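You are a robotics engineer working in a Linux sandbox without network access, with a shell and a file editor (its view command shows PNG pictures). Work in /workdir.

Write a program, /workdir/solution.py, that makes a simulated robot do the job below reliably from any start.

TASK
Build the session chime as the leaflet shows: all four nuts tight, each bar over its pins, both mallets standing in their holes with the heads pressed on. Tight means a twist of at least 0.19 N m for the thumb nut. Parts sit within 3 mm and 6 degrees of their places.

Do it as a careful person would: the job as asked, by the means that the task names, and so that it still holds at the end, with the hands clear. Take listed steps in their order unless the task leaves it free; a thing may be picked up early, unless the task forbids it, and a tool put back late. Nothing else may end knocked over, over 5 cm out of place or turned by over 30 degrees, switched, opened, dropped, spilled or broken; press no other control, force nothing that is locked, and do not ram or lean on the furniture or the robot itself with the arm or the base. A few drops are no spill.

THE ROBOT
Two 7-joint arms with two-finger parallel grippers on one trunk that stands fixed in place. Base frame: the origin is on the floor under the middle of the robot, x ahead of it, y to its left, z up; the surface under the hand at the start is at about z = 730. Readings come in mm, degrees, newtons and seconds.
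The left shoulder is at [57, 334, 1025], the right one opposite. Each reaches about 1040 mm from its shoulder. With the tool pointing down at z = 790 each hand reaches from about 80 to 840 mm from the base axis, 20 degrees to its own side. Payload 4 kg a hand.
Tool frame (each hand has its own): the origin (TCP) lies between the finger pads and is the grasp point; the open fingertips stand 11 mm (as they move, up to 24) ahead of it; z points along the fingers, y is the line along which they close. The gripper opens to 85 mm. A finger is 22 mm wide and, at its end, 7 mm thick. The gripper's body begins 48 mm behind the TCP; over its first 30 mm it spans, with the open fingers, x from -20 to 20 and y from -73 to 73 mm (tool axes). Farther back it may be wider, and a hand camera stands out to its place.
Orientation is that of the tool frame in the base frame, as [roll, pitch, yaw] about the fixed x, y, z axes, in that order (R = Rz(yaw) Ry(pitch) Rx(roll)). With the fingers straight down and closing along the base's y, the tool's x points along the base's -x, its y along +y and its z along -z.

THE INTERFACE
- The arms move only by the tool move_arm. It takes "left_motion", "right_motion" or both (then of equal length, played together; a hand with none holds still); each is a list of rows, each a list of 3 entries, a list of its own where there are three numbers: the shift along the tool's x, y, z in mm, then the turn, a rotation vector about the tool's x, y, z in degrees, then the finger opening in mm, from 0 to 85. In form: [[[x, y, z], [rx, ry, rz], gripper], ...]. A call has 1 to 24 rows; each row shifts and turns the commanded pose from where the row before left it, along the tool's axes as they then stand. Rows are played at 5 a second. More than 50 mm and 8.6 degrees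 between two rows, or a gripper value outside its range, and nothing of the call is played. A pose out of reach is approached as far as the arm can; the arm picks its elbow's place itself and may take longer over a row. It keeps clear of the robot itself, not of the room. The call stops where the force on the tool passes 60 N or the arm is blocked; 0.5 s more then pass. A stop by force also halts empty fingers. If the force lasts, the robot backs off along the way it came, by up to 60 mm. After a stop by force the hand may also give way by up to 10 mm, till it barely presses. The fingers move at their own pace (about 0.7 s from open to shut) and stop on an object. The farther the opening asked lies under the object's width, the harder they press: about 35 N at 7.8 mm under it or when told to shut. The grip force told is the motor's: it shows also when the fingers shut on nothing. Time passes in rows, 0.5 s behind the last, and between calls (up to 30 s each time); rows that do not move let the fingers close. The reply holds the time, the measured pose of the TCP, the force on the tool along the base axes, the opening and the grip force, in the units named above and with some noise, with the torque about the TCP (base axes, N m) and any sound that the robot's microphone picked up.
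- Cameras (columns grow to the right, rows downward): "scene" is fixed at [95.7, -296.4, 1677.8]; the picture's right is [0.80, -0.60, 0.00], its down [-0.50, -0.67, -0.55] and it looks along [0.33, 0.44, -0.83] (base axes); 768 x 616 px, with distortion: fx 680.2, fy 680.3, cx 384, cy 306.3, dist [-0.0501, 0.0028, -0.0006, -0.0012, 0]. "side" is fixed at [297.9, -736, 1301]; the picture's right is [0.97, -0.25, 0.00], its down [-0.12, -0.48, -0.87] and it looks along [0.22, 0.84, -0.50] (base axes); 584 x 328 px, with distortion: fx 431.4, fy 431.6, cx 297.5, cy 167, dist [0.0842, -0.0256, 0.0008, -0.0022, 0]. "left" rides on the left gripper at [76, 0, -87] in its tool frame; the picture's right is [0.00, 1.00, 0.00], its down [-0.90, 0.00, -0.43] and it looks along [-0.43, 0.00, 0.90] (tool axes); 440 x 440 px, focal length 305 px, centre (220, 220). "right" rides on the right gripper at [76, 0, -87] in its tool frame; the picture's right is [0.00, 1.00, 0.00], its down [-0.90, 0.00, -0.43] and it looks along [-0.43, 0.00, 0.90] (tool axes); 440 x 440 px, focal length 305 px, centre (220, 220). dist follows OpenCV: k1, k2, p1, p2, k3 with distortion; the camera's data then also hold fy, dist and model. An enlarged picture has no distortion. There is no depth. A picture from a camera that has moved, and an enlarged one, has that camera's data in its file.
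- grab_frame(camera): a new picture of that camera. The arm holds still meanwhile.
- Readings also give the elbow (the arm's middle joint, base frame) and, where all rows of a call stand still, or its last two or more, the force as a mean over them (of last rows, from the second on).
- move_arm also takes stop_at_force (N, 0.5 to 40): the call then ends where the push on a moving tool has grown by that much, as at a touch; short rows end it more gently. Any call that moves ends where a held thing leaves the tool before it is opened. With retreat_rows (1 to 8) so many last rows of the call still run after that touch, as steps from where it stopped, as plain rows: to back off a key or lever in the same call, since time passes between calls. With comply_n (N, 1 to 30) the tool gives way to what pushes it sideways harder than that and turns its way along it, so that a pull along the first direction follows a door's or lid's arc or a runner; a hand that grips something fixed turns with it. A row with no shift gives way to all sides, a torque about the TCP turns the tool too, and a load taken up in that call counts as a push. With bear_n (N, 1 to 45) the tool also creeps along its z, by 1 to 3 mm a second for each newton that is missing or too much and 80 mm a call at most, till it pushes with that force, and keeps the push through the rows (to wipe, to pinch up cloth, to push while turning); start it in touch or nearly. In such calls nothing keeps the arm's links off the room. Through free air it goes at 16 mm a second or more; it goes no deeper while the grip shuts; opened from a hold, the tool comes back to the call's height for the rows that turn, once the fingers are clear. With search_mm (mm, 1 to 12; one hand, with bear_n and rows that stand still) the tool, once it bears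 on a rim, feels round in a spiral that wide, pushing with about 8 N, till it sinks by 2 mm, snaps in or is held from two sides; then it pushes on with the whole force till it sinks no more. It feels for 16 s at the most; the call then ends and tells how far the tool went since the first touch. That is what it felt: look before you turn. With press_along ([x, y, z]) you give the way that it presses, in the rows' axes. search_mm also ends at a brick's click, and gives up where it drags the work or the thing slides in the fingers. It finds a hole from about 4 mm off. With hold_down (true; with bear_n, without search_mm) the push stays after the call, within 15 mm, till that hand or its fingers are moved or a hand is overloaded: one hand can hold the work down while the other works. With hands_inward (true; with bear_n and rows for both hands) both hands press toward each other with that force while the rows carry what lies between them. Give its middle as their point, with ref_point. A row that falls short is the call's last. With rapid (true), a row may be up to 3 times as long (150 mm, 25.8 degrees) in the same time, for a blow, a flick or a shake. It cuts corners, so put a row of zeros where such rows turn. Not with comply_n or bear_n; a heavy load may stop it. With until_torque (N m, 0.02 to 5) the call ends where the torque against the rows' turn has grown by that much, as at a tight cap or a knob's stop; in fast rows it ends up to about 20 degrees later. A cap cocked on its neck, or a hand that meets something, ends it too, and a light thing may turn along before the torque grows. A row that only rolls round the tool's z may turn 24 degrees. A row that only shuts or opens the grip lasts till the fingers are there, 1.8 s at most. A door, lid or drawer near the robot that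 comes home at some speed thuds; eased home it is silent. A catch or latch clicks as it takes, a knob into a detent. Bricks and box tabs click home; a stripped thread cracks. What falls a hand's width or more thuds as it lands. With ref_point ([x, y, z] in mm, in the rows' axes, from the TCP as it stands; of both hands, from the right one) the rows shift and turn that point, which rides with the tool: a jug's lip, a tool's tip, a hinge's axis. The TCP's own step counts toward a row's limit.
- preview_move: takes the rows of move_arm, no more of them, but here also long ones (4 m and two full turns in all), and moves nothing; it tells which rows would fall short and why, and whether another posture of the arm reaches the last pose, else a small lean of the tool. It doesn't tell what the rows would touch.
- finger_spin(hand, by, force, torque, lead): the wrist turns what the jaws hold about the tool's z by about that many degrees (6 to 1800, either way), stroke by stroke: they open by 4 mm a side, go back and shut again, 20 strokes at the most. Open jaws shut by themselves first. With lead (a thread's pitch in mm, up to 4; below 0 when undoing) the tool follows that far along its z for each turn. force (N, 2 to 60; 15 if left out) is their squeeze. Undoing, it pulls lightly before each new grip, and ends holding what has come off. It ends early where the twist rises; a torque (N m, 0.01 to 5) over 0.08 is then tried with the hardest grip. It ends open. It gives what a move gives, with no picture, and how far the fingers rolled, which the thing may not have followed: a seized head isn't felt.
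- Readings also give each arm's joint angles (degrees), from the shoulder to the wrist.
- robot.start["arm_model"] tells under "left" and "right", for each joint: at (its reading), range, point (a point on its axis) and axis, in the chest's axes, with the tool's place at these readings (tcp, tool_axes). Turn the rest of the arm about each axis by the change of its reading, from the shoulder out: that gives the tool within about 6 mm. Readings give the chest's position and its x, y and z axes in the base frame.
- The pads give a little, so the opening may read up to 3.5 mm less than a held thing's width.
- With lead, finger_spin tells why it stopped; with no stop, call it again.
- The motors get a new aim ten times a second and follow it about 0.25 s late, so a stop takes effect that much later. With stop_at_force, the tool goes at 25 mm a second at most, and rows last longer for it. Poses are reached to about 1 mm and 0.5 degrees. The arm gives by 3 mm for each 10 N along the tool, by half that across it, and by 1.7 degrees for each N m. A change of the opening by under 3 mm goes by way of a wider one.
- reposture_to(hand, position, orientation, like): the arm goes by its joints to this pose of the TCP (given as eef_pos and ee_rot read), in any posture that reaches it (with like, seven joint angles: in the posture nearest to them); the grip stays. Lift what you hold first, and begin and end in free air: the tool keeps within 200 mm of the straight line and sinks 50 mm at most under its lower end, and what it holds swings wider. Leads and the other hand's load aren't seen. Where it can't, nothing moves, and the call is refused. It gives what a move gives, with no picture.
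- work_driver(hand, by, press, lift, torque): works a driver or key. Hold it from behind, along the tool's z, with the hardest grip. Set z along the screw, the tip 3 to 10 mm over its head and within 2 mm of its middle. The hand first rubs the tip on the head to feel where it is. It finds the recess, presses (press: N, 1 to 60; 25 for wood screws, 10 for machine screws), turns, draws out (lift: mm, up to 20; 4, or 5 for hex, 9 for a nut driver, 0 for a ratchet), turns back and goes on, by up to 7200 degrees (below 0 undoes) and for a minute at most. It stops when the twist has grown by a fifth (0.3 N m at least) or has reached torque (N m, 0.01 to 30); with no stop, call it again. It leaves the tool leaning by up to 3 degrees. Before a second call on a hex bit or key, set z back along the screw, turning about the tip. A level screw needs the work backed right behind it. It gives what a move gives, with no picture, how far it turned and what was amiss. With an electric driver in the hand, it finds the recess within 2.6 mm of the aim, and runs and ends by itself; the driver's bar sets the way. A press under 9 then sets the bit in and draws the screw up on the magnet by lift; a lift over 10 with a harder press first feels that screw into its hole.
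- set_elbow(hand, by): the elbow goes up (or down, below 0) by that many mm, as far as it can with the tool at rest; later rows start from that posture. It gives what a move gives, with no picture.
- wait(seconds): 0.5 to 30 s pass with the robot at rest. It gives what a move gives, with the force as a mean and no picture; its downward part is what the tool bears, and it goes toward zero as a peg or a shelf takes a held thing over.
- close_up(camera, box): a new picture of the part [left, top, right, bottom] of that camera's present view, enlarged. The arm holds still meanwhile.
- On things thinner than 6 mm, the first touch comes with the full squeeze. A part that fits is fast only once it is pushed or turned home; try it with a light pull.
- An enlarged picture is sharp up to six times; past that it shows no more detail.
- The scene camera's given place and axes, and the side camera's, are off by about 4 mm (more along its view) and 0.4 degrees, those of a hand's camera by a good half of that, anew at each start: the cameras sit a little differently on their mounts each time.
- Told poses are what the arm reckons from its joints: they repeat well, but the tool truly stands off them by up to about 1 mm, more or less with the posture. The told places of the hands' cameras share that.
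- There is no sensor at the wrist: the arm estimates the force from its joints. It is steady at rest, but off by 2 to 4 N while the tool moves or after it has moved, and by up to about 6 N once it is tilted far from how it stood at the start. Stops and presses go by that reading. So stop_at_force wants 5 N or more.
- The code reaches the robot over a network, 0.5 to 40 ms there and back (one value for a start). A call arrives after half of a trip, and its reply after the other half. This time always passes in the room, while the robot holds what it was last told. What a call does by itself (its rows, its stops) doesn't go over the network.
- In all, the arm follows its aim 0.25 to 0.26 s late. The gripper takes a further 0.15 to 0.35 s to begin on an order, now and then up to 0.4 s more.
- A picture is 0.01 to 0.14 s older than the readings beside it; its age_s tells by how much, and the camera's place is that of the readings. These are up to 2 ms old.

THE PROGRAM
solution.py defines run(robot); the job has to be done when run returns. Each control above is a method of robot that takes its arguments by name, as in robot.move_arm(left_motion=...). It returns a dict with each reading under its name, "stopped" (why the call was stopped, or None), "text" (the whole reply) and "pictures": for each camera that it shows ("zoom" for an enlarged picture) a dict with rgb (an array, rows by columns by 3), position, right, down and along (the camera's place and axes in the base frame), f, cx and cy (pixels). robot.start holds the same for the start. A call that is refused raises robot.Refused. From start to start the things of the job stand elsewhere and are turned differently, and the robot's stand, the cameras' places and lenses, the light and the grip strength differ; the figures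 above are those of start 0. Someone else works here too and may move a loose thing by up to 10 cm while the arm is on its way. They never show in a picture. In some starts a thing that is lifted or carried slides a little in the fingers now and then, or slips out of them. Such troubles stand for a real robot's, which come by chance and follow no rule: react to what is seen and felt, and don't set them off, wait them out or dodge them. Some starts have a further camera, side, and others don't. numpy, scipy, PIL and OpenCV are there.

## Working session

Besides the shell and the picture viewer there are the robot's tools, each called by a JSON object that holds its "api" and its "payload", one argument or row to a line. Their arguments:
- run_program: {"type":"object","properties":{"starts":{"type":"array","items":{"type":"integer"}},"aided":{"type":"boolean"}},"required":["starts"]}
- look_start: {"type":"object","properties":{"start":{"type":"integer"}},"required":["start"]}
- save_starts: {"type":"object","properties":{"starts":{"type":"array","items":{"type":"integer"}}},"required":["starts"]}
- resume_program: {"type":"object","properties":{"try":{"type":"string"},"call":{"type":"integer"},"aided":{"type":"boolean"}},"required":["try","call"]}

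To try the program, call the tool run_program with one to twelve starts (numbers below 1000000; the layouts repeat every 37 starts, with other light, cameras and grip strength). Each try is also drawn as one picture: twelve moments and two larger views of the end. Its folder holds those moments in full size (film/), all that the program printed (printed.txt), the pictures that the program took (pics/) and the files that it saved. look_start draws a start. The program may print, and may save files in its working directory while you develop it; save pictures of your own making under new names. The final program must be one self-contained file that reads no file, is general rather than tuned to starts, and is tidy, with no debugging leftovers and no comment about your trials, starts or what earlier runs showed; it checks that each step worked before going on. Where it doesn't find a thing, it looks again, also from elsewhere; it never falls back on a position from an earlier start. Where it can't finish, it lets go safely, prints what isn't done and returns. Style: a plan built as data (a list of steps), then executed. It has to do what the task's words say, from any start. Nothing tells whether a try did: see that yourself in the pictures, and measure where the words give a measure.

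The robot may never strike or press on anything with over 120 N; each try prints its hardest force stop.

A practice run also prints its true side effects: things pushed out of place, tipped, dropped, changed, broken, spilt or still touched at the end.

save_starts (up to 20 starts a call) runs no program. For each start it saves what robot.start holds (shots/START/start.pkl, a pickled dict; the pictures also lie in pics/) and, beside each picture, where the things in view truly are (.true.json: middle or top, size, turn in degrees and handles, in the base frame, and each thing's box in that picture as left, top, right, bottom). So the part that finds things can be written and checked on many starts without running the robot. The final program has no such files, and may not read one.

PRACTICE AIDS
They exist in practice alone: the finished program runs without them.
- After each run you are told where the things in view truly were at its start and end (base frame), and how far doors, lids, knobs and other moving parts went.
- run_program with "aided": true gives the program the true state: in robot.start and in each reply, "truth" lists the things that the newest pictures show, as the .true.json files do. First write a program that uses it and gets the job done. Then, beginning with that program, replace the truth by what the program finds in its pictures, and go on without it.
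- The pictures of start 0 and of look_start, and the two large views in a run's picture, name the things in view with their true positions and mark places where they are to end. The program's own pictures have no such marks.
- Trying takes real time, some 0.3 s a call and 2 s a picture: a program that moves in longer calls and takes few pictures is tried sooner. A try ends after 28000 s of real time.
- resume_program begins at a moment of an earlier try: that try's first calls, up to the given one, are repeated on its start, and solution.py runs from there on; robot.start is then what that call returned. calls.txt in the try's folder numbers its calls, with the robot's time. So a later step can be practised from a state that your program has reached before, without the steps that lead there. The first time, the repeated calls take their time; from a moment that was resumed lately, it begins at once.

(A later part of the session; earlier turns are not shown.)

```bash
cd /workdir; cat src/b_vision.py; cat src/c_parts.py
```

```text
# ---------------------------------------------------------------- pictures

# Lightness, and two axes of hue that count more than it does.
CONTRASTS = np.float32([[0.333, 0.333, 0.333], [0.816, -0.816, 0], [0.471, 0.471, -0.943]])


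class View:
    """One picture of a hand's camera, with what is needed to measure in it."""

    def __init__(self, picture, arm):
        self.picture, self.rgb, self.arm = picture, picture["rgb"], arm
        self.f, self.centre = picture["f"], vec(picture["cx"], picture["cy"]) - 0.5
        self.tool = frame(arm.position, camera_frame(picture)[:3, :3] @ arm.told_mount[:3, :3].T)
        self.told, self.opening = self.tool @ arm.told_mount, arm.width
        self.tone = np.log(self.rgb.astype(np.float32) + 14)
        self.slopes = {}
        self.masks = {}

    @property
    def camera(self):
        return self.told @ self.arm.mount_error

    def project(self, points, camera=None):
        seen = apply(inv(self.camera if camera is None else camera), points)
        return self.centre + self.f * seen[..., :2] / np.maximum(seen[..., 2:], 5)

    def rays(self, pixels):
        flat_rays = (np.asarray(pixels, float) - self.centre) / self.f
        return np.concatenate([flat_rays, np.ones_like(flat_rays[..., :1])], -1) @ self.camera[:3, :3].T

    def on_level(self, pixels, z):
        rays, eye = self.rays(pixels), self.camera[:3, 3]
        return eye + rays * (z - eye[2]) / np.minimum(rays[..., 2:], -1e-3)

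    def scale(self, point):
        """Pixels to a millimetre at that point."""
        return self.f / max(apply(inv(self.camera), point)[2], 20)

    def clear(self):
        """Where the picture is not covered by the hand's own fingers."""
        if "hand" not in self.masks:
            mask = np.ones(self.rgb.shape[:2], np.uint8)
            for solid in finger_solids(self.opening):
                self.blank(mask, apply(self.tool, solid))
            mask[:2], mask[-2:], mask[:, :2], mask[:, -2:] = 0, 0, 0, 0
            self.masks["hand"] = mask
        return self.masks["hand"]

    def free_of(self, blocks):
        """Where the picture shows none of the blocks."""
        mask = np.ones(self.rgb.shape[:2], np.uint8)
        for points in block_corners(blocks, 1.5):
            self.blank(mask, points)
        return mask

    def blank(self, mask, points):
        hull = cv2.convexHull(np.clip(self.project(points), -9000, 9000).astype(np.int32))
        cv2.fillConvexPoly(mask, hull, 0)

    def sees(self, pixels):
        return sample(self.clear(), pixels, cv2.INTER_NEAREST) > 0

    def edge_strength(self, pixels, normals, signs, blur):
        """How sharply the colour steps across each pixel along its normal.

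        Where signs is 1, only a step to a lighter tone counts.
        """
        blur = round(blur, 1)
        if blur not in self.slopes:
            smooth = cv2.GaussianBlur(self.tone @ CONTRASTS.T, (0, 0), blur)
            self.slopes[blur] = [cv2.Sobel(smooth, cv2.CV_32F, *order, scale=0.32 * np.hypot(blur, 0.9))
                                 for order in ((1, 0), (0, 1))]
        gx, gy = (sample(slope, pixels) for slope in self.slopes[blur])
        nx, ny = normals[..., :1], normals[..., 1:]
        across, along = gx * nx + gy * ny, gy * nx - gx * ny
        size = lambda g: np.sqrt(np.einsum("...k,...k->...", g, g))
        strength = np.maximum(size(across) - 0.7 * size(along), 0)
        return strength * ((signs == 0) | (across[..., 0] > 0))


def sample(image, pixels, way=cv2.INTER_LINEAR):
    pixels = np.asarray(pixels, np.float32)
    shape, count = pixels.shape[:-1], pixels.size // 2
    grid = np.zeros((count // 1024 + 1, 1024, 2), np.float32)
    grid.reshape(-1, 2)[:count] = pixels.reshape(-1, 2)
    values = cv2.remap(image, grid, None, way, borderMode=cv2.BORDER_CONSTANT)
    return values.reshape(-1, *image.shape[2:])[:count].reshape(shape + image.shape[2:])


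def finger_solids(opening):
    """Convex pieces, a little oversize, that enclose the gripper as its camera sees it."""
    tip, half = fingertip(opening), opening / 2
    solids = [corners((-22, 22), (-45, 45), (-70, -44))]
    for side in (-1, 1):
        y = lambda *values: [side * (half + v) for v in values]
        solids.append(corners((-12, 12), y(-1, 8), (tip + 1.5, tip - 40)))
        solids.append(corners((-9, 9), y(0, 16), (tip - 6, tip - 45)))
        solids.append(np.vstack([corners((-15, 15), y(0, 27), (tip - 37, tip - 58)),
                                 corners((-21, 21), (side * 8, side * 75), (-50, -70))]))
    return solids


# ---------------------------------------------------------------- edge models
# A model is a function of the eye's place in the part's frame. It returns the part's visible
# edges, one row for each sample: point, direction across the edge, sign and weight.

def edge_rows(points, across, sign, weight):
    rows = np.empty((len(points), 8))
    rows[:, :3], rows[:, 3:6], rows[:, 6], rows[:, 7] = points, across, sign, weight
    return rows


def line(a, b, sign=0, weight=1.0, gap=4.0):
    a, b = np.asarray(a, float), np.asarray(b, float)
    count = max(2, int(np.linalg.norm(b - a) / gap))
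    return edge_rows(a + np.outer((np.arange(count) + 0.5) / count, b - a), unit(b - a), sign, weight)


def ring(x, y, z, radius, sign=0, weight=1.0, count=20):
    """A level circle; with sign 1 it is darker inside, with -1 lighter."""
    t = (np.arange(count) + 0.5) * 2 * np.pi / count
    out = np.column_stack([np.cos(t), np.sin(t), 0 * t])
    return edge_rows(vec(x, y, z) + radius * out, np.cross(UP, out) * (sign or 1), abs(sign), weight)


def near_half(rows, eye):
    centre = rows[:, :3].mean(0)
    out = rows[:, :3] - centre
    return rows[((eye - rows[:, :3]) * out).sum(1) > 0.25 * np.linalg.norm(out[0]) * np.linalg.norm((eye - centre)[:2])]


def flanks(x, y, z0, z1, radius, eye, sign=0, weight=1.0, gap=2.0):
    """The two outline edges of an upright cylinder."""
    toward = (eye - (x, y, 0))[:2]
    distance = np.linalg.norm(toward)
    if distance < 3 * radius:
        return np.empty((0, 8))
    rows = []
    for side in (-1, 1):
        foot = vec(x, y, 0) + radius * direction(heading(toward) + side * np.degrees(np.arccos(radius / distance)))
        ends = (foot + z0 * UP, foot + z1 * UP)[::side]
        rows.append(line(*ends, sign, weight, gap))
    return np.vstack(rows)


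def outline(x0, x1, y0, y1, z, sign=0, weight=1.0, gap=4.0):
    points = [(x0, y0, z), (x1, y0, z), (x1, y1, z), (x0, y1, z)]
    return np.vstack([line(points[i], points[(i + 1) % 4], sign, weight, gap / (1 + i % 2)) for i in range(4)])


def skirt(x0, x1, y0, y1, z, eye, weight=0.5, gap=4.0):
    """The lower edges of those sides of a block that face the eye."""
    rows = outline(x0, x1, y0, y1, z, 0, weight, gap)
    out, sight = np.cross(rows[:, 3:6], UP), unit(eye - rows[:, :3])
    return rows[(out * sight).sum(1) > 0.12]


def slab(length, width, height, eye, weight=1.0):
    """The visible edges of a block; those round its top count most, unless it is seen from the side."""
    def from_above(y, depth):
        return lambda eye: np.vstack([outline(-length / 2, length / 2, -y, y, 0, weight=weight),
                                      skirt(-length / 2, length / 2, -y, y, -depth, eye, 0.3)])
    if eye[2] > 0.45 * abs(eye[1]):
        return from_above(width / 2, height)(eye)
    if -eye[2] - height > 0.45 * abs(eye[1]):
        return turned(from_above(width / 2, height), frame((0, 0, -height), rot((180, 0, 0))))(eye)
    side = math.copysign(1, eye[1])
    return turned(from_above(height / 2, width), frame((0, side * width / 2, -height / 2), rot((-90 * side, 0, 0))))(eye)


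def lathed(drums, rings):
    """The model of a turned part. drums: radius, bottom, top and the weight of the flanks."""
    rings, (radii, bottoms, tops, _) = np.vstack(rings), np.array(drums, float).T

    def edges(eye):
        rows = np.vstack([rings] + [flanks(0, 0, low + 1, high - 1, radius, eye, 0, weight, max(1.5, (high - low) / 20))
                                    for radius, low, high, weight in drums])
        way = rows[:, None, :3] + unit(eye - rows[:, None, :3]) * vec(1.5, 3, 6, 9, 13, 18)[:, None]
        radius, z = np.hypot(way[..., :1], way[..., 1:2]), way[..., 2:]
        return rows[~((radius < radii - 0.2) & (z > bottoms) & (z < tops)).any((1, 2))]
    return edges


def barrel(profile, bore):
    """The model of a convex turned part with a bore underneath. profile: radius, height and the weight of the crease there."""
    radii, heights, _ = np.array(profile, float).T
    normals = unit(np.column_stack([-np.diff(np.pad(heights, 1, "edge")), np.diff(np.pad(radii, 1))]))

    def edges(eye):
        rows = [ring(0, 0, heights[-1], bore, 1)] if unit(eye)[2] < -0.3 else []
        for i, (radius, z, crease) in enumerate(profile):
            circle = ring(0, 0, z, radius, count=36)
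            out, sight = circle[:, :3] * (1, 1, 0) / radius, eye - circle[:, :3]
            above, below = [((radial * out + axial * UP) * sight).sum(1) > 0 for radial, axial in normals[i:i + 2]]
            circle[:, 7] = np.where(above != below, max(crease, 0.6), crease * above)
            rows.append(circle[circle[:, 7] > 0])
            radial, axial = normals[i]
            grazing = (radius * radial - axial * (eye[2] - z)) / (radial * math.hypot(*eye[:2]) + 1e-9)
            for side in (-1, 1) if i and abs(grazing) < 0.9 else ():
                out = direction(heading(eye) + side * math.degrees(math.acos(grazing)))
                weight = 0.8 * math.hypot(*unit(eye)[:2])
                rows.append(line(radii[i - 1] * out + heights[i - 1] * UP, radius * out + z * UP, 0, weight, 1.5))
        return np.vstack(rows)
    return edges


def turned(model, pose):
    """The model as seen from the frame in which it has that pose."""
    def edges(eye):
        rows = model(apply(inv(pose), eye)).copy()
        rows[:, :3], rows[:, 3:6] = apply(pose, rows[:, :3]), rows[:, 3:6] @ pose[:3, :3].T
        return rows
    return edges


# ---------------------------------------------------------------- fitting

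def nudged(pose, change):
    return pose @ frame(change[:3], rot(change[3:]))


def visible_edges(view, model, pose, hidden=()):
    """The model's samples in the picture: rows, pixels and the normals there."""
    rows = model(apply(inv(pose), view.camera[:3, 3]))
    points = apply(pose, rows[:, :3])
    pixels = view.project(points)
    tangents = unit(view.project(points + 0.2 * rows[:, 3:6] @ pose[:3, :3].T) - pixels)
    keep = view.sees(pixels) & (apply(inv(view.camera), points)[:, 2] > 20)
    if len(hidden) and keep.any():
        keep[keep] = ~shaded(points[keep], view.camera[:3, 3], hidden)
    return rows[keep], pixels[keep], np.column_stack([-tangents[keep, 1], tangents[keep, 0]])


def saturate(strength):
    return strength ** 2 / (strength ** 2 + 0.09 ** 2)


def pixel_motion(view, pose, points):
    """How the points' pixels move with each of the pose's six freedoms."""
    base = view.project(apply(pose, points))
    return np.stack([(view.project(apply(nudged(pose, 0.01 * e), points)) - base) / 0.01 for e in np.eye(6)], -1)


def sweep(views, model, pose, spans, step, hidden=()):
    """The best pose on a grid of shifts and turns; spans gives the reach of each freedom."""
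    levers = np.sqrt((model(vec(0, 0, 1000))[:, :3] ** 2 @ (1 - np.eye(3))).max(0))
    steps = np.r_[step, step, step, np.degrees(step / levers)]
    grid = np.array(list(itertools.product(*[np.arange(-round(span / s), round(span / s) + 1) * s
                                             for span, s in zip(spans, steps)])))
    total = np.zeros(len(grid))
    for view in views:
        rows, pixels, normals = visible_edges(view, model, pose, hidden)
        if len(rows) < 4:
            continue
        some = slice(None, None, max(1, min(len(rows) * len(grid) // 400000, len(rows) // 45)))
        rows, pixels, normals = rows[some], pixels[some], normals[some]
        motion = np.float32(pixel_motion(view, pose, rows[:, :3]).reshape(-1, 6).T)
        blur = np.clip(0.45 * step * view.scale(pose[:3, 3]), 0.8, 4)
        for first in range(0, len(grid), 2000):
            moved = np.float32(pixels) + (np.float32(grid[first:first + 2000]) @ motion).reshape(-1, len(rows), 2)
            strength = view.edge_strength(moved, np.float32(normals), rows[:, 6], blur)
            total[first:first + 2000] += saturate(strength) @ rows[:, 7] * some.step
    return nudged(pose, grid[np.argmax(total)])


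def edge_offsets(view, rows, pixels, normals, reach):
    """How far along its normal the picture's edge lies from each sample, and how clear it is."""
    steps = np.arange(-np.ceil(2 * reach) - 1, np.ceil(2 * reach) + 2) / 2
    tangents = np.column_stack([normals[:, 1], -normals[:, 0]])
    spots = pixels[:, None] + steps[:, None] * normals[:, None]
    profile = sum(view.edge_strength(spots + k * tangents[:, None], normals[:, None], rows[:, 6:7], 0.9)
                  for k in (-1, 0, 1)) / 3
    left, middle, right = profile[:, :-2], profile[:, 1:-1], profile[:, 2:]
    merit = np.sqrt(middle) * (middle >= left) * (middle > right) * np.exp(-(steps[1:-1] / reach) ** 2)
    best = (np.arange(len(rows)), merit.argmax(1))
    bend = np.minimum(left[best] - 2 * middle[best] + right[best], -1e-9)
    offsets = steps[1:-1][best[1]] + np.clip(0.25 * (left[best] - right[best]) / bend, -0.3, 0.3)
    return offsets, saturate(middle[best]) * (merit[best] > 0)


def refine(views, model, pose, loose, reach=1.5, hidden=(), start=None, rounds=6):
    """Moves the pose, from the start if one is given, till the model's edges lie on those in the pictures.

    loose tells how far each freedom may plausibly be off. Returns the pose and the share
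    of the visible edges that were found where the model has them.
    """
    loose, share = np.maximum(np.asarray(loose, float), 1e-4), 0.0
    lead = np.eye(4) if start is None else inv(pose) @ start
    change = np.r_[lead[:3, 3], rotvec(lead[:3, :3])]
    for width in reach * vec(1, 1, 0.6, 0.4, 0.3, 0.3)[::6 // rounds]:
        H, g = np.diag(loose ** -2), -change * loose ** -2
        found = count = 0.0
        for view in views:
            now = nudged(pose, change)
            rows, pixels, normals = visible_edges(view, model, now, hidden)
            if len(rows) < 4:
                continue
            span = max(1.6, width * view.scale(now[:3, 3]))
            offsets, clarity = edge_offsets(view, rows, pixels, normals, span)
            J = np.einsum("nak,na->nk", pixel_motion(view, now, rows[:, :3]), normals)
            weights = rows[:, 7] * clarity / (1 + (offsets / (0.5 * span)) ** 2)
            H, g = H + (J.T * weights) @ J, g + (J.T * weights) @ offsets
            found += (rows[:, 7] * clarity * (np.abs(offsets) < 0.7 * span)).sum()
            count += rows[:, 7].sum()
        change += np.linalg.solve(H, g)
        share = found / max(count, 25)
    return nudged(pose, change), share


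def fit(views, model, pose, spans, step, loose, hidden=()):
    return refine(views, model, pose, loose, 1.5 * step, hidden, sweep(views, model, pose, spans, step, hidden))


# ---------------------------------------------------------------- the kit
# Each part's frame lies in the middle of its top face, x along its length.

TABLE, RACK_HEIGHT, STAND_HEIGHT, STICK_FOOT = 730.0, 14.0, 31.0, 6.0
BOX_HEIGHT, SLOT_DEPTH, STUD_HEIGHT, HOLE_DEPTH = 36.0, 27.0, 20.0, 24.0
STUDS = [(x, side * y) for side in (1, -1) for x, y in ((-164.3, 43.4), (127.2, 27.8))]
MALLET_HOLES = [(168.4, 30.0), (168.4, -30.0)]
RAIL_HEIGHT, RAIL_HOLE, FELT, PIN_PITCH, PIN_HEIGHT = 12.0, 146.0, 1.5, 36.0, 15.0
BAR_HEIGHT, BAR_HOLE = 6.0, 0.2765
NUT_HEIGHT, HEAD_HEIGHT, STICK_LENGTH, TENON = 15.0, 22.0, 147.0, 12.0
LEAFLET_WIDTH, LEAFLET_HEIGHT, LEAFLET_LEAN = 420.6, 300.0, 30.0
PAD_OPENING = 40.0
TABLE_TOP = block((150, 1300), (-1000, 1000), (TABLE - 40, TABLE))
WALLS = np.vstack([block((-300, 1300), side * vec(HAND_ROOM, 1000), (0, 2000)) for side in (-1, 1)])


def stud_edges(x, y, eye, lowest=2.0):
    return np.vstack([ring(x, y, STUD_HEIGHT, 2.0, count=14), flanks(x, y, lowest, STUD_HEIGHT - 2, 3.05, eye)])


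def box_edges(eye):
    rim = outline(-186.2, 186.2, -61.7, 61.7, -0.5, weight=0.6)
    far = (np.cross(rim[:, 3:6], UP) * (eye - rim[:, :3])).sum(1) < 0
    rim[~far, 7] = 0.15
    rows = [rim, outline(-144.2, 106.9, -15.9, 15.9, 0, weight=0.1),
            skirt(-186.2, 186.2, -61.7, 61.7, 0.5 - BOX_HEIGHT, eye, 0.15)]
    rows += [ring(x, y, 0, 6.7, 1, count=28) for x, y in MALLET_HOLES]
    return np.vstack(rows + [stud_edges(x, y, eye) for x, y in STUDS])


def rail_edges(eye):
    rows, rise = [slab(320, 19.8, RAIL_HEIGHT, eye, 0.7)], unit(eye[1:])[1]
    pins = PIN_PITCH * np.arange(-3, 4)
    if rise > 0.3:
        rows += [outline(-124, 124, -5, 5, FELT, 1)] + [ring(x, 0, 0, 3.4, 1) for x in (-RAIL_HOLE, RAIL_HOLE)]
        rows += [near_half(ring(x, 0, FELT, 2.5, count=12), eye) for x in pins]
    if rise > -0.6:
        lowest = 3 - 12 * min(rise, 0)
        rows += [ring(x, 0, PIN_HEIGHT + 0.3, 1.2, weight=0.6, count=10) for x in pins]
        rows += [flanks(x, 0, lowest, 11, 2.5, eye, gap=2 if rise > 0.3 else 1) for x in pins]
    return np.vstack(rows)


def bar_edges(length):
    def edges(eye):
        rise = unit(eye[1:])[1]
        holes = [ring(side * BAR_HOLE * length, 0, -BAR_HEIGHT * (rise < 0), 3.25, 1) for side in (-1, 1) if abs(rise) > 0.3]
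        return np.vstack([slab(length, 22, BAR_HEIGHT, eye)] + holes)
    return edges


nut_edges = lathed([(12.5, -10, 0, 0.5), (7.25, -NUT_HEIGHT, -9, 0.5)],
                   [ring(0, 0, 0, 11.8, count=36), ring(0, 0, 0, 3.3, 1, 1.5), ring(0, 0, -10, 12.5, 0, 0.6, 36),
                    ring(0, 0, -NUT_HEIGHT, 7.25, count=24), ring(0, 0, -NUT_HEIGHT, 4.1, 0, 0.7)])
head_edges = barrel([(8.8, 0, 0), (11.8, -1.8, 1), (13.4, -5.8, 0), (13.4, -16.2, 0), (11.8, -20.2, 0.4), (8.8, -22, 0.6)], 3.3)
stick_edges = lathed([(3, -TENON, -2, 1), (4.45, -74.4, -TENON, 1), (5.45, -STICK_LENGTH, -74.4, 1)],
                     [ring(0, 0, 0, 2.0, count=14), ring(0, 0, -TENON, 4.45, weight=0.5),
                      ring(0, 0, -74.4, 5.45, count=24), ring(0, 0, -STICK_LENGTH, 5.0, count=24)])


def leaflet_edges(eye):
    """The leaflet's frame lies in the middle of its lower edge; it leans toward x."""
    side, top = vec(0, LEAFLET_WIDTH / 2, 0), rot((0, LEAFLET_LEAN, 0)) @ UP * 0.8 * LEAFLET_HEIGHT
    return np.vstack([line(-side, side), line(-side, top - side), line(side, top + side)])


def pad_edges(eye):
    """The light side faces of the finger pads, in the tool's frame, at PAD_OPENING."""
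    rows = []
    for side in (-1, 1):
        rows += [line((11, side * y, -13), (11, side * y, 18), gap=1.5) for y in (21.68, 26.64)]
        rows += [line((11, side * 22, z), (11, side * 26.3, z), gap=0.6) for z in (-14.15, 19.7)]
    return np.vstack(rows)


# Colours are lightness, redness and yellowness as seen against the table's. A colour test
# gives about 1 for the part and 0 for the table.

def coloured(*colour):
    size = lambda c: np.linalg.norm(c * vec(0.12, 1, 1), axis=-1)
    return lambda seen: 1 - size(seen - vec(*colour)) / size(vec(*colour))


def walnut(seen):
    tint = cv2.GaussianBlur(seen, (0, 0), 2) @ vec(0, 1.5, -1)
    return np.minimum(tint / 0.13, 3 - tint / 0.13) * (seen[..., 1] > -0.06)


def black(seen):
    return seen[..., 0] / -1.1


def felt_on_wood(seen):
    dark_line = cv2.morphologyEx(seen[..., 0], cv2.MORPH_BLACKHAT, np.ones((11, 11), np.uint8))
    return np.minimum(dark_line / 0.8, cv2.dilate(seen[..., 2], np.ones((7, 7), np.uint8)) / 0.14)


def paper(seen):
    return np.maximum(coloured(0.2, -0.1, -0.22)(seen), (0.3 * seen[..., 0] - seen[..., 2]) / 0.25)


beech = coloured(0.15, 0.1, 0.18)


def brass(seen):
    return np.maximum(coloured(0.2, 0.07, 0.57)(seen), seen[..., 0] / 0.6)


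class Kind:
    """A sort of part: its looks, its bulk and how it is gripped.

    The pads centre on the waist and the fingertips reach to the depth; both count from the top.
    Its bulk is one block from the depth of the body down, and the upper blocks.
    The mouths are the points underneath that have to meet their pins or holes.
    It counts as seen where the share of its edges that a picture shows is at least sure.
    Let go on the table with a tilt of up to rights, it falls upright.
    """

    def __init__(self, name, edges, size, colour, sure, waist=0.0, depth=0.0, rights=0.0, grip=None, holes=0.0,
                 body=0.0, upper=()):
        self.name, self.edges, self.colour, self.sure = name, edges, colour, sure
        self.waist, self.depth, self.rights = waist, depth, rights
        self.length, self.width, self.height = size
        self.round = self.length == self.width
        self.grip = grip or self.width
        self.release = self.grip + (12 if self.round else 5)
        x, y = self.length / 2, self.width / 2
        self.solid = np.vstack([block((-x, x), (-y, y), (-self.height, -body)), *upper])
        self.corners = corners((-x, x), (-y, y), (-self.height, 0))
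        self.hull = np.vstack([edges(z * UP)[:, :3] for z in (-999, 999)]) if self.round else self.corners
        self.mouths = corners((-holes, holes), (0,), (-self.height,))
        band = min(waist, depth - waist)
        self.band, self.flanks = 2 * band, corners((0,), (-self.grip / 2, self.grip / 2), np.linspace(-band, band, 25) - waist)
        self.base, self.up = self, UP

    @property
    def long_edge(self):
        """The frame of a bar or rail that stands on its side, in its own frame."""
        return frame((0, self.width / 2, -self.height / 2), rot((-90, 0, 0)))

    def sideways(self):
        """A bar or rail as it is gripped by its top and its underside."""
        down, rights = inv(self.long_edge), min(self.rights, math.degrees(math.atan2(self.width, self.height)) - 3)
        kind = Kind(self.name, turned(self.edges, down), (self.length, self.height, self.width), self.colour,
                    0.75 * self.sure, 3.5, 7, rights, upper=[posed(down, self.solid[1:])])
        kind.base, kind.up = self, down[:3, 2]
        return kind


BAR_COLOURS = {"red": (-0.28, 0.81, 0.32), "orange": (-0.2, 0.51, 1.03), "yellow": (0.08, 0.04, 0.94),
               "green": (-0.46, -0.86, 0.06), "blue": (-0.26, -0.49, -1.07), "purple": (-0.09, 0.28, -0.66),
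               "pink": (0.24, 0.39, -0.19)}
BARS = [Kind(f"{name} bar", bar_edges(150 - 7 * i), (150 - 7 * i, 22, BAR_HEIGHT), coloured(*colour), 0.6, 3, 6, 80,
             holes=BAR_HOLE * (150 - 7 * i))
        for i, (name, colour) in enumerate(BAR_COLOURS.items())]
BOX = Kind("box", box_edges, (372.4, 123.4, BOX_HEIGHT), walnut, 0.3, body=SLOT_DEPTH,
           upper=[block((x - 3, x + 3), (y - 3, y + 3), (0, STUD_HEIGHT)) for x, y in STUDS]
           + [block(xs, ys, (-SLOT_DEPTH, 0)) for xs, ys in (((-186.2, -144), (-61.7, 61.7)), ((107, 186.2), (-61.7, 61.7)),
                                                             ((-144, 107), (-61.7, -15.7)), ((-144, 107), (15.7, 61.7)))])
RAIL = Kind("rail", rail_edges, (320, 20, RAIL_HEIGHT), felt_on_wood, 0.62, 4.75, 9.5, 52, holes=RAIL_HOLE,
            upper=[block((x - 2.5, x + 2.5), (-2.5, 2.5), (0, PIN_HEIGHT)) for x in PIN_PITCH * np.arange(-3, 4)])
NUT = Kind("nut", nut_edges, (25, 25, NUT_HEIGHT), brass, 0.5, 5, 11, 28)
STICK = Kind("stick", stick_edges, (11, 11, STICK_LENGTH), black, 0.5, 26, 44, grip=8.7)
HEAD = Kind("head", head_edges, (26.6, 26.6, HEAD_HEIGHT), coloured(0.3, -0.1, -0.24), 0.33, 9, 18, 28)
KIT = {RAIL: 2, NUT: 4, **dict.fromkeys(BARS, 1), STICK: 2, HEAD: 2}


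class Part:
    def __init__(self, kind, pose, strayed=False):
        self.kind, self.pose, self.strayed = kind, pose, strayed

    @property
    def solid(self):
        return posed(self.pose, self.kind.solid)

    @property
    def middle(self):
        return apply(self.pose, (0, 0, -self.kind.height / 2))

    @property
    def tilt(self):
        return angle_between(self.pose[:3, :3] @ self.kind.up, UP)

    @property
    def heights(self):
        return apply(self.pose, self.kind.hull)[:, 2]

    @property
    def on_table(self):
        """Whether it lies the right way up on the table itself."""
        return self.tilt < 8 and self.pose[2, 3] < TABLE + self.kind.height + 3

    @property
    def floor(self):
        """The lowest that the fingertips may go beside it."""
        lowest = self.heights.min()
        return TABLE if lowest < TABLE + (RACK_HEIGHT + 3 if self.kind in BARS else 3) else lowest


# ---------------------------------------------------------------- the hand camera's mount

def traced(view, model, pose):
    """The model's edge points, with the pixels, normals and weights that the picture gives for them."""
    rows, pixels, normals = visible_edges(view, model, pose)
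    span = max(1.6, 0.4 * view.scale(apply(pose, rows[:, :3].mean(0))))
    offsets, clarity = edge_offsets(view, rows, pixels, normals, span)
    weights = rows[:, 7] * clarity / (1 + (2 * offsets / span) ** 2)
    return rows[:, :3], pixels + offsets[:, None] * normals, normals, np.sqrt(weights)


def fit_mount(arm, pad_view, box_views, box):
    """Corrects the camera's mount by the pads and by pairs of a view and the box's pose in it.

    Returns the box's pose that agrees with them all.
    """
    pad_view.masks["hand"] = np.pad(np.ones((434, 434), np.uint8), 3)
    pads, _ = fit([pad_view], pad_edges, pad_view.tool, (5, 5, 5, 0, 0, 0), 0.5, (3, 3, 3, 0.3, 0.3, 0.3))
    sights = [(pad_view, traced(pad_view, pad_edges, pads))]
    sights += [(view, traced(view, box_edges, pose)) for view, pose in box_views]
    # The unknowns: the mount, the box, and for each picture how far the arm stood off its reading.
    loose = np.array([[2.5] * 3 + [0.25] * 3, [20, 20, 1.5, 0.02, 0.02, 5], [0.1] * 3 + [0.01] * 3]
                     + [[0.3] * 3 + [0.05] * 3] * len(box_views))

    def misfit(unknowns):
        mount, shift, *wobbles = unknowns.reshape(-1, 6) * loose
        errors = [unknowns]
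        for (view, (points, pixels, normals, weights)), wobble in zip(sights, wobbles):
            points = apply(view.tool if view is pad_view else nudged(box, shift), points)
            seen = view.project(points, nudged(view.told, mount + wobble))
            errors.append(weights * ((seen - pixels) * normals).sum(1))
        return np.concatenate(errors)

    mount, shift = (optimize.least_squares(misfit, np.zeros(loose.size), method="lm").x.reshape(-1, 6) * loose)[:2]
    arm.mount_error = nudged(np.eye(4), mount)
    return nudged(box, shift)


def supports(parts):
    """The rack under the bars and the stand round the sticks."""
    blocks = [NOTHING]
    for part in parts:
        if part.kind in BARS and part.pose[2, 3] > TABLE + RACK_HEIGHT:
            for x in BAR_HOLE * part.kind.length * vec(-1, 1):
                blocks.append(posed(part.pose, block((x - 7, x + 7), (-44, 44), (-BAR_HEIGHT - RACK_HEIGHT, -BAR_HEIGHT))))
                blocks.append(posed(part.pose, block((x - 2.5, x + 2.5), (-2.5, 2.5), (-BAR_HEIGHT, 3))))
    sticks = [part.pose[:3, 3] for part in parts if part.kind is STICK]
    for a, b in zip(sticks, sticks[::-1]):
        blocks.append(posed(flat(*a[:2], TABLE, heading(b - a)), block((-27, 27), (-26, 26), (0, STAND_HEIGHT))))
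    return np.vstack(blocks)
```

```bash
cd /workdir; cat src/d_find.py
```

```text
# ---------------------------------------------------------------- finding things

WORK_AREA = (180, 1100, -620, 700)
CELL = 2.0
OPPONENT = np.array([[1 / 3, 1 / 3, 1 / 3], [1, -1, 0], [0.5, 0.5, -1]], np.float32)


def table_tone(view):
    points = corners(np.arange(220, 950, 8), np.arange(-520, 520, 8), (TABLE,))
    pixels = view.project(points)
    tones = sample(view.tone, pixels)[view.sees(pixels)]
    return np.median(tones if len(tones) > 50 else view.tone.reshape(-1, 3), axis=0)


class Chart:
    """A top view of one level, fused from several pictures; the ignored blocks look like table in it."""

    def __init__(self, views, area, level, ignored=NOTHING):
        x, y = np.meshgrid(np.arange(*area[:2], CELL), np.arange(*area[2:], CELL))
        self.points, self.origin = np.dstack([x, y, 0 * x + level]), vec(area[0], area[2])
        layers = []
        for view in views:
            pixels = view.project(self.points)
            colour = (sample(view.tone, pixels) - table_tone(view)) @ OPPONENT.T
            colour *= sample(view.free_of(ignored), pixels)[..., None]
            layers.append(np.where(view.sees(pixels)[..., None], colour, np.inf).astype(np.float32))
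        layers = np.array(layers)
        layers.sort(axis=0)
        count = np.isfinite(layers).sum(0)
        middle = [np.take_along_axis(layers, np.maximum(count - k, 0)[None] // 2, 0)[0] for k in (0, 1)]
        self.seen = count[..., 0] > 0
        self.colour = cv2.GaussianBlur(np.where(count > 0, (middle[0] + middle[1]) / 2, 0), (0, 0), 0.7)
        light, red, yellow = np.moveaxis(self.colour, -1, 0)
        busy = cv2.blur(np.abs(light - cv2.blur(light, (7, 7))), (5, 5))
        self.odd = (np.hypot(1.5 * red, yellow - 0.14 * light) > 0.17) | (light < -0.95) | (busy > 0.09)

    def bare_round(self, point, radius):
        """The share of bare table on a circle."""
        circle = apply(frame(point), ring(0, 0, 0, radius)[:, :3])
        return sample(np.float32(self.seen & ~self.odd), (circle[:, :2] - self.origin) / CELL).mean()

    def cover(self, mask, points, margin=0.0):
        """Marks the cells within the margin of the points' outline."""
        hull = cv2.convexHull(np.round((points[:, :2] - self.origin) / CELL).astype(np.int32))
        cv2.fillConvexPoly(mask, hull, 1)
        cv2.polylines(mask, [hull], True, 1, max(1, int(2 * margin / CELL)))

    def patches(self, test, length, width, yaws, sides, count):
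        """Where an oblong that passes the colour test stands out against its sides: pairs of contrast and pose."""
        like, reach = np.float32(np.clip(test(self.colour), 0, 1)), np.hypot(length, width) // (2 * CELL) + 1
        x, y = np.meshgrid(*[np.arange(-reach, reach + 1) * CELL] * 2)
        best, turn = np.zeros(like.shape, np.float32), np.zeros(like.shape)
        for yaw in yaws:
            c, s, _ = direction(yaw)
            inside = np.float32((abs(c * x + s * y) < length / 2) & (abs(c * y - s * x) < width / 2))
            mean = cv2.filter2D(like, -1, inside / inside.sum(), borderType=cv2.BORDER_CONSTANT)
            beside = [np.roll(mean, np.round(-1.25 * width / CELL * direction(yaw + side)[:2]).astype(int), (1, 0))
                      for side in sides]
            contrast = mean - np.max(beside, axis=0)
            turn[contrast > best] = yaw
            best = np.maximum(best, contrast)
        places = []
        while len(places) < count and best.max() > 0.04:
            cell = np.unravel_index(best.argmax(), best.shape)
            places.append((float(best[cell]), flat(*self.points[cell], turn[cell])))
            offset = np.abs(apply(inv(places[-1][1]), self.points))
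            best[(offset[..., 0] < max(0.6 * length, 20)) & (offset[..., 1] < max(0.6 * width, 20))] = 0
        return places

    def proposals(self, kind, count):
        if kind.round:
            return self.patches(kind.colour, 0.8 * kind.width, 0.8 * kind.width, [0], range(0, 360, 45), count)
        length, width, step = {RAIL: (248, 9, 2), BOX: (372, 123, 5)}.get(kind, (kind.length, kind.width, 7.5))
        return self.patches(kind.colour, length, width, np.arange(0, 180, step), (-90, 90), count)


def views_of(views, point, count=4):
    """The pictures that show the point largest."""
    showing = [view for view in views if view.sees(view.project(point[None]))[0]]
    return sorted(showing, key=lambda view: -view.scale(point))[:count]


def match(views, part, reach, step=1.0, hidden=()):
    """Fits a part whose height and tilt are known, within reach of its pose."""
    kind, standing = part.kind, part.kind.round and abs(part.pose[2, 2]) > 0.97
    level = flat(*part.middle, heading(part.pose[:, 0]))
    attitude = inv(level) @ part.pose
    turn = 0 if standing else min(np.degrees(2 * reach / max(kind.length, kind.height)), 15)
    level, share = fit(views, turned(kind.edges, attitude), level, (reach, reach, 0, 0, 0, turn), step,
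                       (reach, reach, 0.25, 0, 0, turn), hidden)
    return level @ attitude, share


def resting_heights(kind):
    """The heights at which the top of such a part may be found."""
    raised = [STICK_FOOT] if kind is STICK else [0, RACK_HEIGHT] if kind in BARS else [0]
    return [TABLE + kind.height + height for height in raised]


def find_box(views):
    """The box's pose; which end is which is left open."""
    fits = []
    for _, place in Chart(views, WORK_AREA, TABLE + BOX_HEIGHT).proposals(BOX, 2):
        for flip in (0, 180):
            near = views_of(views, place[:3, 3], 5)
            pose = sweep(near, box_edges, place @ flat(0, 0, 0, flip), (60, 28, 0, 0, 0, 8), 4)
            fits.append(match(near, Part(BOX, pose), 8, 2))
    return max(fits, key=lambda fit: fit[1], default=(None, 0))


def find_parts(views, area, wanted, taken):
    """Looks for as many parts of each kind as are wanted, except inside the blocks that are taken."""
    low = Chart(views, area, TABLE + 15)
    sightings = []
    for kind, count in wanted.items():
        chart = Chart(views, area, TABLE + STAND_HEIGHT + 4) if kind is STICK else low
        for contrast, place in chart.proposals(kind, count + (1 if kind in BARS else 12 if kind is STICK else 6)):
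            near = views_of(views, place[:3, 3])
            stand = posed(flat(*place[:2, 3], TABLE), block((-20, 20), (-20, 20), (0, STAND_HEIGHT * (kind is STICK))))
            reach, step = (12, 2) if kind is RAIL else (6, 1.5)
            fits = [match(near, Part(kind, flat(*place[:2, 3], top, heading(place[:, 0]))), reach, step, stand)
                    for top in resting_heights(kind)]
            pose, share = max(fits, key=lambda fit: fit[1])
            alone = 0.6 + 0.4 * low.bare_round(pose[:3, 3], 29) if kind in (NUT, HEAD) else 1
            sightings.append((share * alone * contrast ** 0.3, Part(kind, pose)))
    parts = []
    for merit, part in sorted(sightings, key=lambda sighting: -sighting[0]):
        others = np.vstack([taken] + [other.solid for other in parts])
        missing = wanted[part.kind] - sum(other.kind is part.kind for other in parts)
        if merit > 0.3 and missing and gap(posed(part.pose, block((-4, 4), (-4, 4), (-20, 20))), others) > 0:
            parts.append(part)
            part.merit = merit  # dev
    find_parts.all = sightings  # dev
    return parts, low


def glimpses(views, area, kind, ignored):
    """Places, the likeliest first, where a part may lie outside the ignored blocks."""
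    places = []
    for level in TABLE + vec(8, 24, 42, 58):
        chart = Chart(views, area, level, ignored)
        places += chart.proposals(kind, 6 if kind.round else 2)
        if kind is STICK:
            places += chart.patches(black, 70, 10, np.arange(0, 180, 10), (-90, 90), 4)
        if kind is RAIL:
            places += chart.patches(beech, 320, 14, np.arange(0, 180, 2), (-90, 90), 2)
    chosen = []
    for contrast, place in sorted(places, key=lambda pair: -pair[0]):
        apart = [np.abs((inv(place) @ other)[:3, 3]) for other in chosen]
        if on_bench(place[:3, 3]) and not any(x < 12 + kind.length / 6 and y < 12 and z < 20 for x, y, z in apart):
            chosen.append(place)
    return chosen


def on_bench(point):
    return point[0] > 215 and abs(point[1]) < HAND_ROOM - 70


def attitudes(kind):
    """The ways in which a fallen part may lie, as poses round the middle of what was glimpsed; and the spans to search."""
    middle = frame((0, 0, kind.height * (0.75 if kind is STICK else 0.5)))
    if kind is STICK:
        turns, spans = [(0, 0), *itertools.product((45, 60, 75, 90, 105, 120), (0, 180))], (14, 6, 14, 0, 7, 7)
    elif kind.round:
        turns, spans = [(0, 0), (180, 0), *itertools.product((45, 90), range(0, 360, 20))], (6, 6, 12, 0, 0, 0)
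    elif kind is RAIL:
        turns, spans = itertools.product((0, -7, 7), (0, -35, 35, -90, 90, -120, 120)), (18, 6, 12, 0, 3.5, 2)
    else:
        turns, spans = itertools.product((0, -14, 14, -28, 28), (0, -30, 30, -60, 60, 90)), (12, 6, 12, 0, 7, 5)
    if kind.round:
        return [frame(R=rot((0, 0, yaw)) @ rot((0, tilt, 0))) @ middle for tilt, yaw in turns], spans
    return [frame(R=rot((0, pitch, 0)) @ rot((roll, 0, 0))) @ middle for pitch, roll in turns], spans


# The blocks of all that is known to be on the table, and those of the kit's parts among them.
Things = namedtuple("Things", "solids parts")


def locate(views, kind, place, things):
    """The part as it lies, any way up, near the place; and the share of its edges found."""
    (poses, spans), starts = attitudes(kind), []
    step = 2 if kind in (NUT, HEAD) else 3
    tries = [(attitude, place, spans) for attitude in poses]
    if kind in (NUT, HEAD):
        tries += [(attitude, flat(*place[:2, 3], TABLE + kind.height / 2), (8, 8, 0, 0, 0, 0)) for attitude in poses[:2]]
    for attitude, guess, reach in tries:
        model = turned(kind.edges, attitude)
        level = sweep(views, model, guess, reach, step, things.solids)
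        starts.append((refine(views, model, level, (5, 5, 5, 15, 15, 15), 1.5 * step, things.solids, rounds=3), attitude))
    poses = [level @ attitude for (level, _), attitude in sorted(starts, key=lambda start: -start[0][1])[:4]]
    if kind is RAIL:
        poses = [pose @ frame((pins * PIN_PITCH, 0, 0)) for pose in poses[:3] for pins in range(-2, 3)]
    return max((trace_part(views, kind, pose, things) for pose in poses), key=lambda fit: fit[1])


def standing(views, kind, places, things):
    """The best fits of the part as it would stand upright on whatever lies under each place."""
    tops, fits = block_corners(things.solids)[..., 2].max(1), []
    for place in places:
        point, near = vec(*place[:2, 3], TABLE), views_of(views, place[:3, 3], 3)
        column = posed(frame(point), block((-1, 1), (-1, 1), (0, 60)))
        ground = max([TABLE] + [top for top, solid in zip(tops, things.solids) if gap(column, solid[None]) < 0])
        if near:
            fits.append((*match(near, Part(kind, flat(*point[:2], ground + kind.height)), 9, 1.5, things.solids), near))
    return [trace_part(near, kind, pose, things) for pose, _, near in sorted(fits, key=lambda fit: -fit[1])[:8]]


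def trace_part(views, kind, pose, things):
    """Fits a fallen part in all its freedoms; its share is that in the two pictures that show it best."""
    pose, _ = refine(views, kind.edges, pose, (3, 3, 3, 8, 8, 0 if kind.round else 3), 2.5, things.solids)
    part = Part(kind, pose, strayed=True)
    if kind in (NUT, HEAD) and abs(pose[2, 2]) > 0.985:
        pose = frame(part.middle, rot((0, 0 if pose[2, 2] > 0 else 180, 0))) @ frame((0, 0, kind.height / 2))
    part.pose, _ = refine(views, kind.edges, pose, (2, 2, 2, 0, 0, 0), 1.5, things.solids)
    shares = [refine([view], kind.edges, part.pose, (0.3, 0.3, 0.3, 0, 0, 0), 1.5, things.solids, rounds=3)[1]
              * looks_right(view, part) for view in views]
    return part, sum(sorted(shares)[-2:]) / 2 * plausible(part, things)


def looks_right(view, part):
    """How well the colours in the picture fit: a head is ivory, a stick's sleeve is darker than its shaft."""
    def colour(points):
        tones = sample(view.tone, view.project(apply(part.pose, points)))
        return (np.median(tones, axis=0) - view.arm.table_tone) @ OPPONENT.T

    if part.kind is HEAD:
        return np.clip(1.6 - math.dist(colour((HEAD.hull - HEAD_HEIGHT / 2 * UP) / 2)[1:], (-0.09, -0.14)) / 0.13, 0, 1)
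    if part.kind is STICK:
        shaft, sleeve = (colour(np.outer(np.arange(top, top + 40, 2), -UP))[0] for top in (25, 80))
        return np.clip((shaft - sleeve) / 0.45, 0, 1)
    return 1.0


def plausible(part, things):
    """1 if the part rests on something and does not stick in it, else less."""
    core = part.solid[:1]
    core[:, 3:6] *= 0.3
    if gap(part.solid, np.vstack([things.solids, TABLE_TOP])) > 5 or part.heights.min() < TABLE - 5 or gap(core, things.parts) < -1:
        return 0.0
    return 1.0 if gap(core, things.solids) > -1 else 0.75


def face_up(views, bar):
    """The bar's pose with its top on the face that bears the letters."""
    evidence, end = 0.0, bar.kind.length / 2
    for view, side in itertools.product(views, (1, -1)):
        facing = side * unit(view.camera[:3, 3] - bar.middle) @ bar.pose[:3, 2]
        letters = [corners(sign * (end - np.arange(5, 17)), np.arange(-4, 5), (min(side, 0) * BAR_HEIGHT,)) for sign in (1, -1)]
        pixels = [view.project(apply(bar.pose, points)) for points in letters]
        spreads = [sample(view.tone, spot).std(0).max() for spot in pixels if view.sees(spot).all()]
        if spreads and facing > 0.1:
            log("letters", side, "%.2f" % facing, np.round(spreads, 2))
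            evidence += side * facing ** 2 * min(np.mean(spreads) - 0.1, 0.1)
    return bar.pose if evidence >= 0 else bar.pose @ frame((0, 0, -BAR_HEIGHT), rot((180, 0, 0)))


def find_leaflet(views, chart):
    half, fits = LEAFLET_WIDTH / 2, []
    for _, place in chart.patches(paper, LEAFLET_WIDTH, 40, range(81, 100, 3), [90], 7):
        guess = flat(*apply(place, (0, 20, 0))[:2], TABLE + 4, heading(place[:, 0]) - 90)
        pose = sweep(views, leaflet_edges, guess, (25, 35, 0, 0, 0, 3), 3)
        fits.append(refine(views, leaflet_edges, pose, (5, 5, 1, 0, 0, 2), 4))
    pose, share = max(fits, key=lambda fit: fit[1], default=(None, 0))
    if share < 0.5:
        return NOTHING
    board = block((0, 5), (-half, half), (0, LEAFLET_HEIGHT))
    foot = block((0, 200), (-half, half), (-4, 6))
    return np.vstack([posed(pose @ frame(R=rot((0, LEAFLET_LEAN, 0))), board), posed(pose, foot)])


def find_clutter(views, chart, known):
    """Blocks round whatever is neither table nor known, and the points of bare table."""
    odd = chart.odd & chart.seen
    explained = np.zeros(odd.shape, np.uint8)
    for points in block_corners(known):
        tall = points[:, 2].max() > TABLE + 200
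        seen = [view.on_level(view.project(points), chart.points[0, 0, 2]) for view in views] if tall else []
        for outline_points in [points] + [np.clip(shadow, -3000, 3000) for shadow in seen]:
            chart.cover(explained, outline_points, 16)
    clutter = ndimage.binary_closing(odd, np.ones((3, 3))) & (explained == 0) & (chart.points[..., 0] > 290)
    clutter = ndimage.binary_opening(clutter, np.ones((8, 8)))
    labels, count = ndimage.label(clutter)
    large = np.bincount(labels.ravel()) * CELL ** 2 > 110 ** 2
    blocks, tile = [NOTHING], 16
    for i, k in itertools.product(range(0, odd.shape[0], tile), range(0, odd.shape[1], tile)):
        here = labels[i:i + tile, k:k + tile]
        if here.any():
            points = chart.points[i:i + tile, k:k + tile][here > 0]
            low, high = points.min(0) - 3, points.max(0) + 3
            blocks.append(block((low[0], high[0]), (low[1], high[1]), (TABLE, TABLE + (330 if large[here.max()] else 105))))
    free = chart.seen & ~ndimage.binary_opening(odd & (explained == 0), np.ones((5, 5)))
    return np.vstack(blocks), chart.points[ndimage.distance_transform_edt(np.pad(free, 1))[1:-1, 1:-1] * CELL > 45]
```

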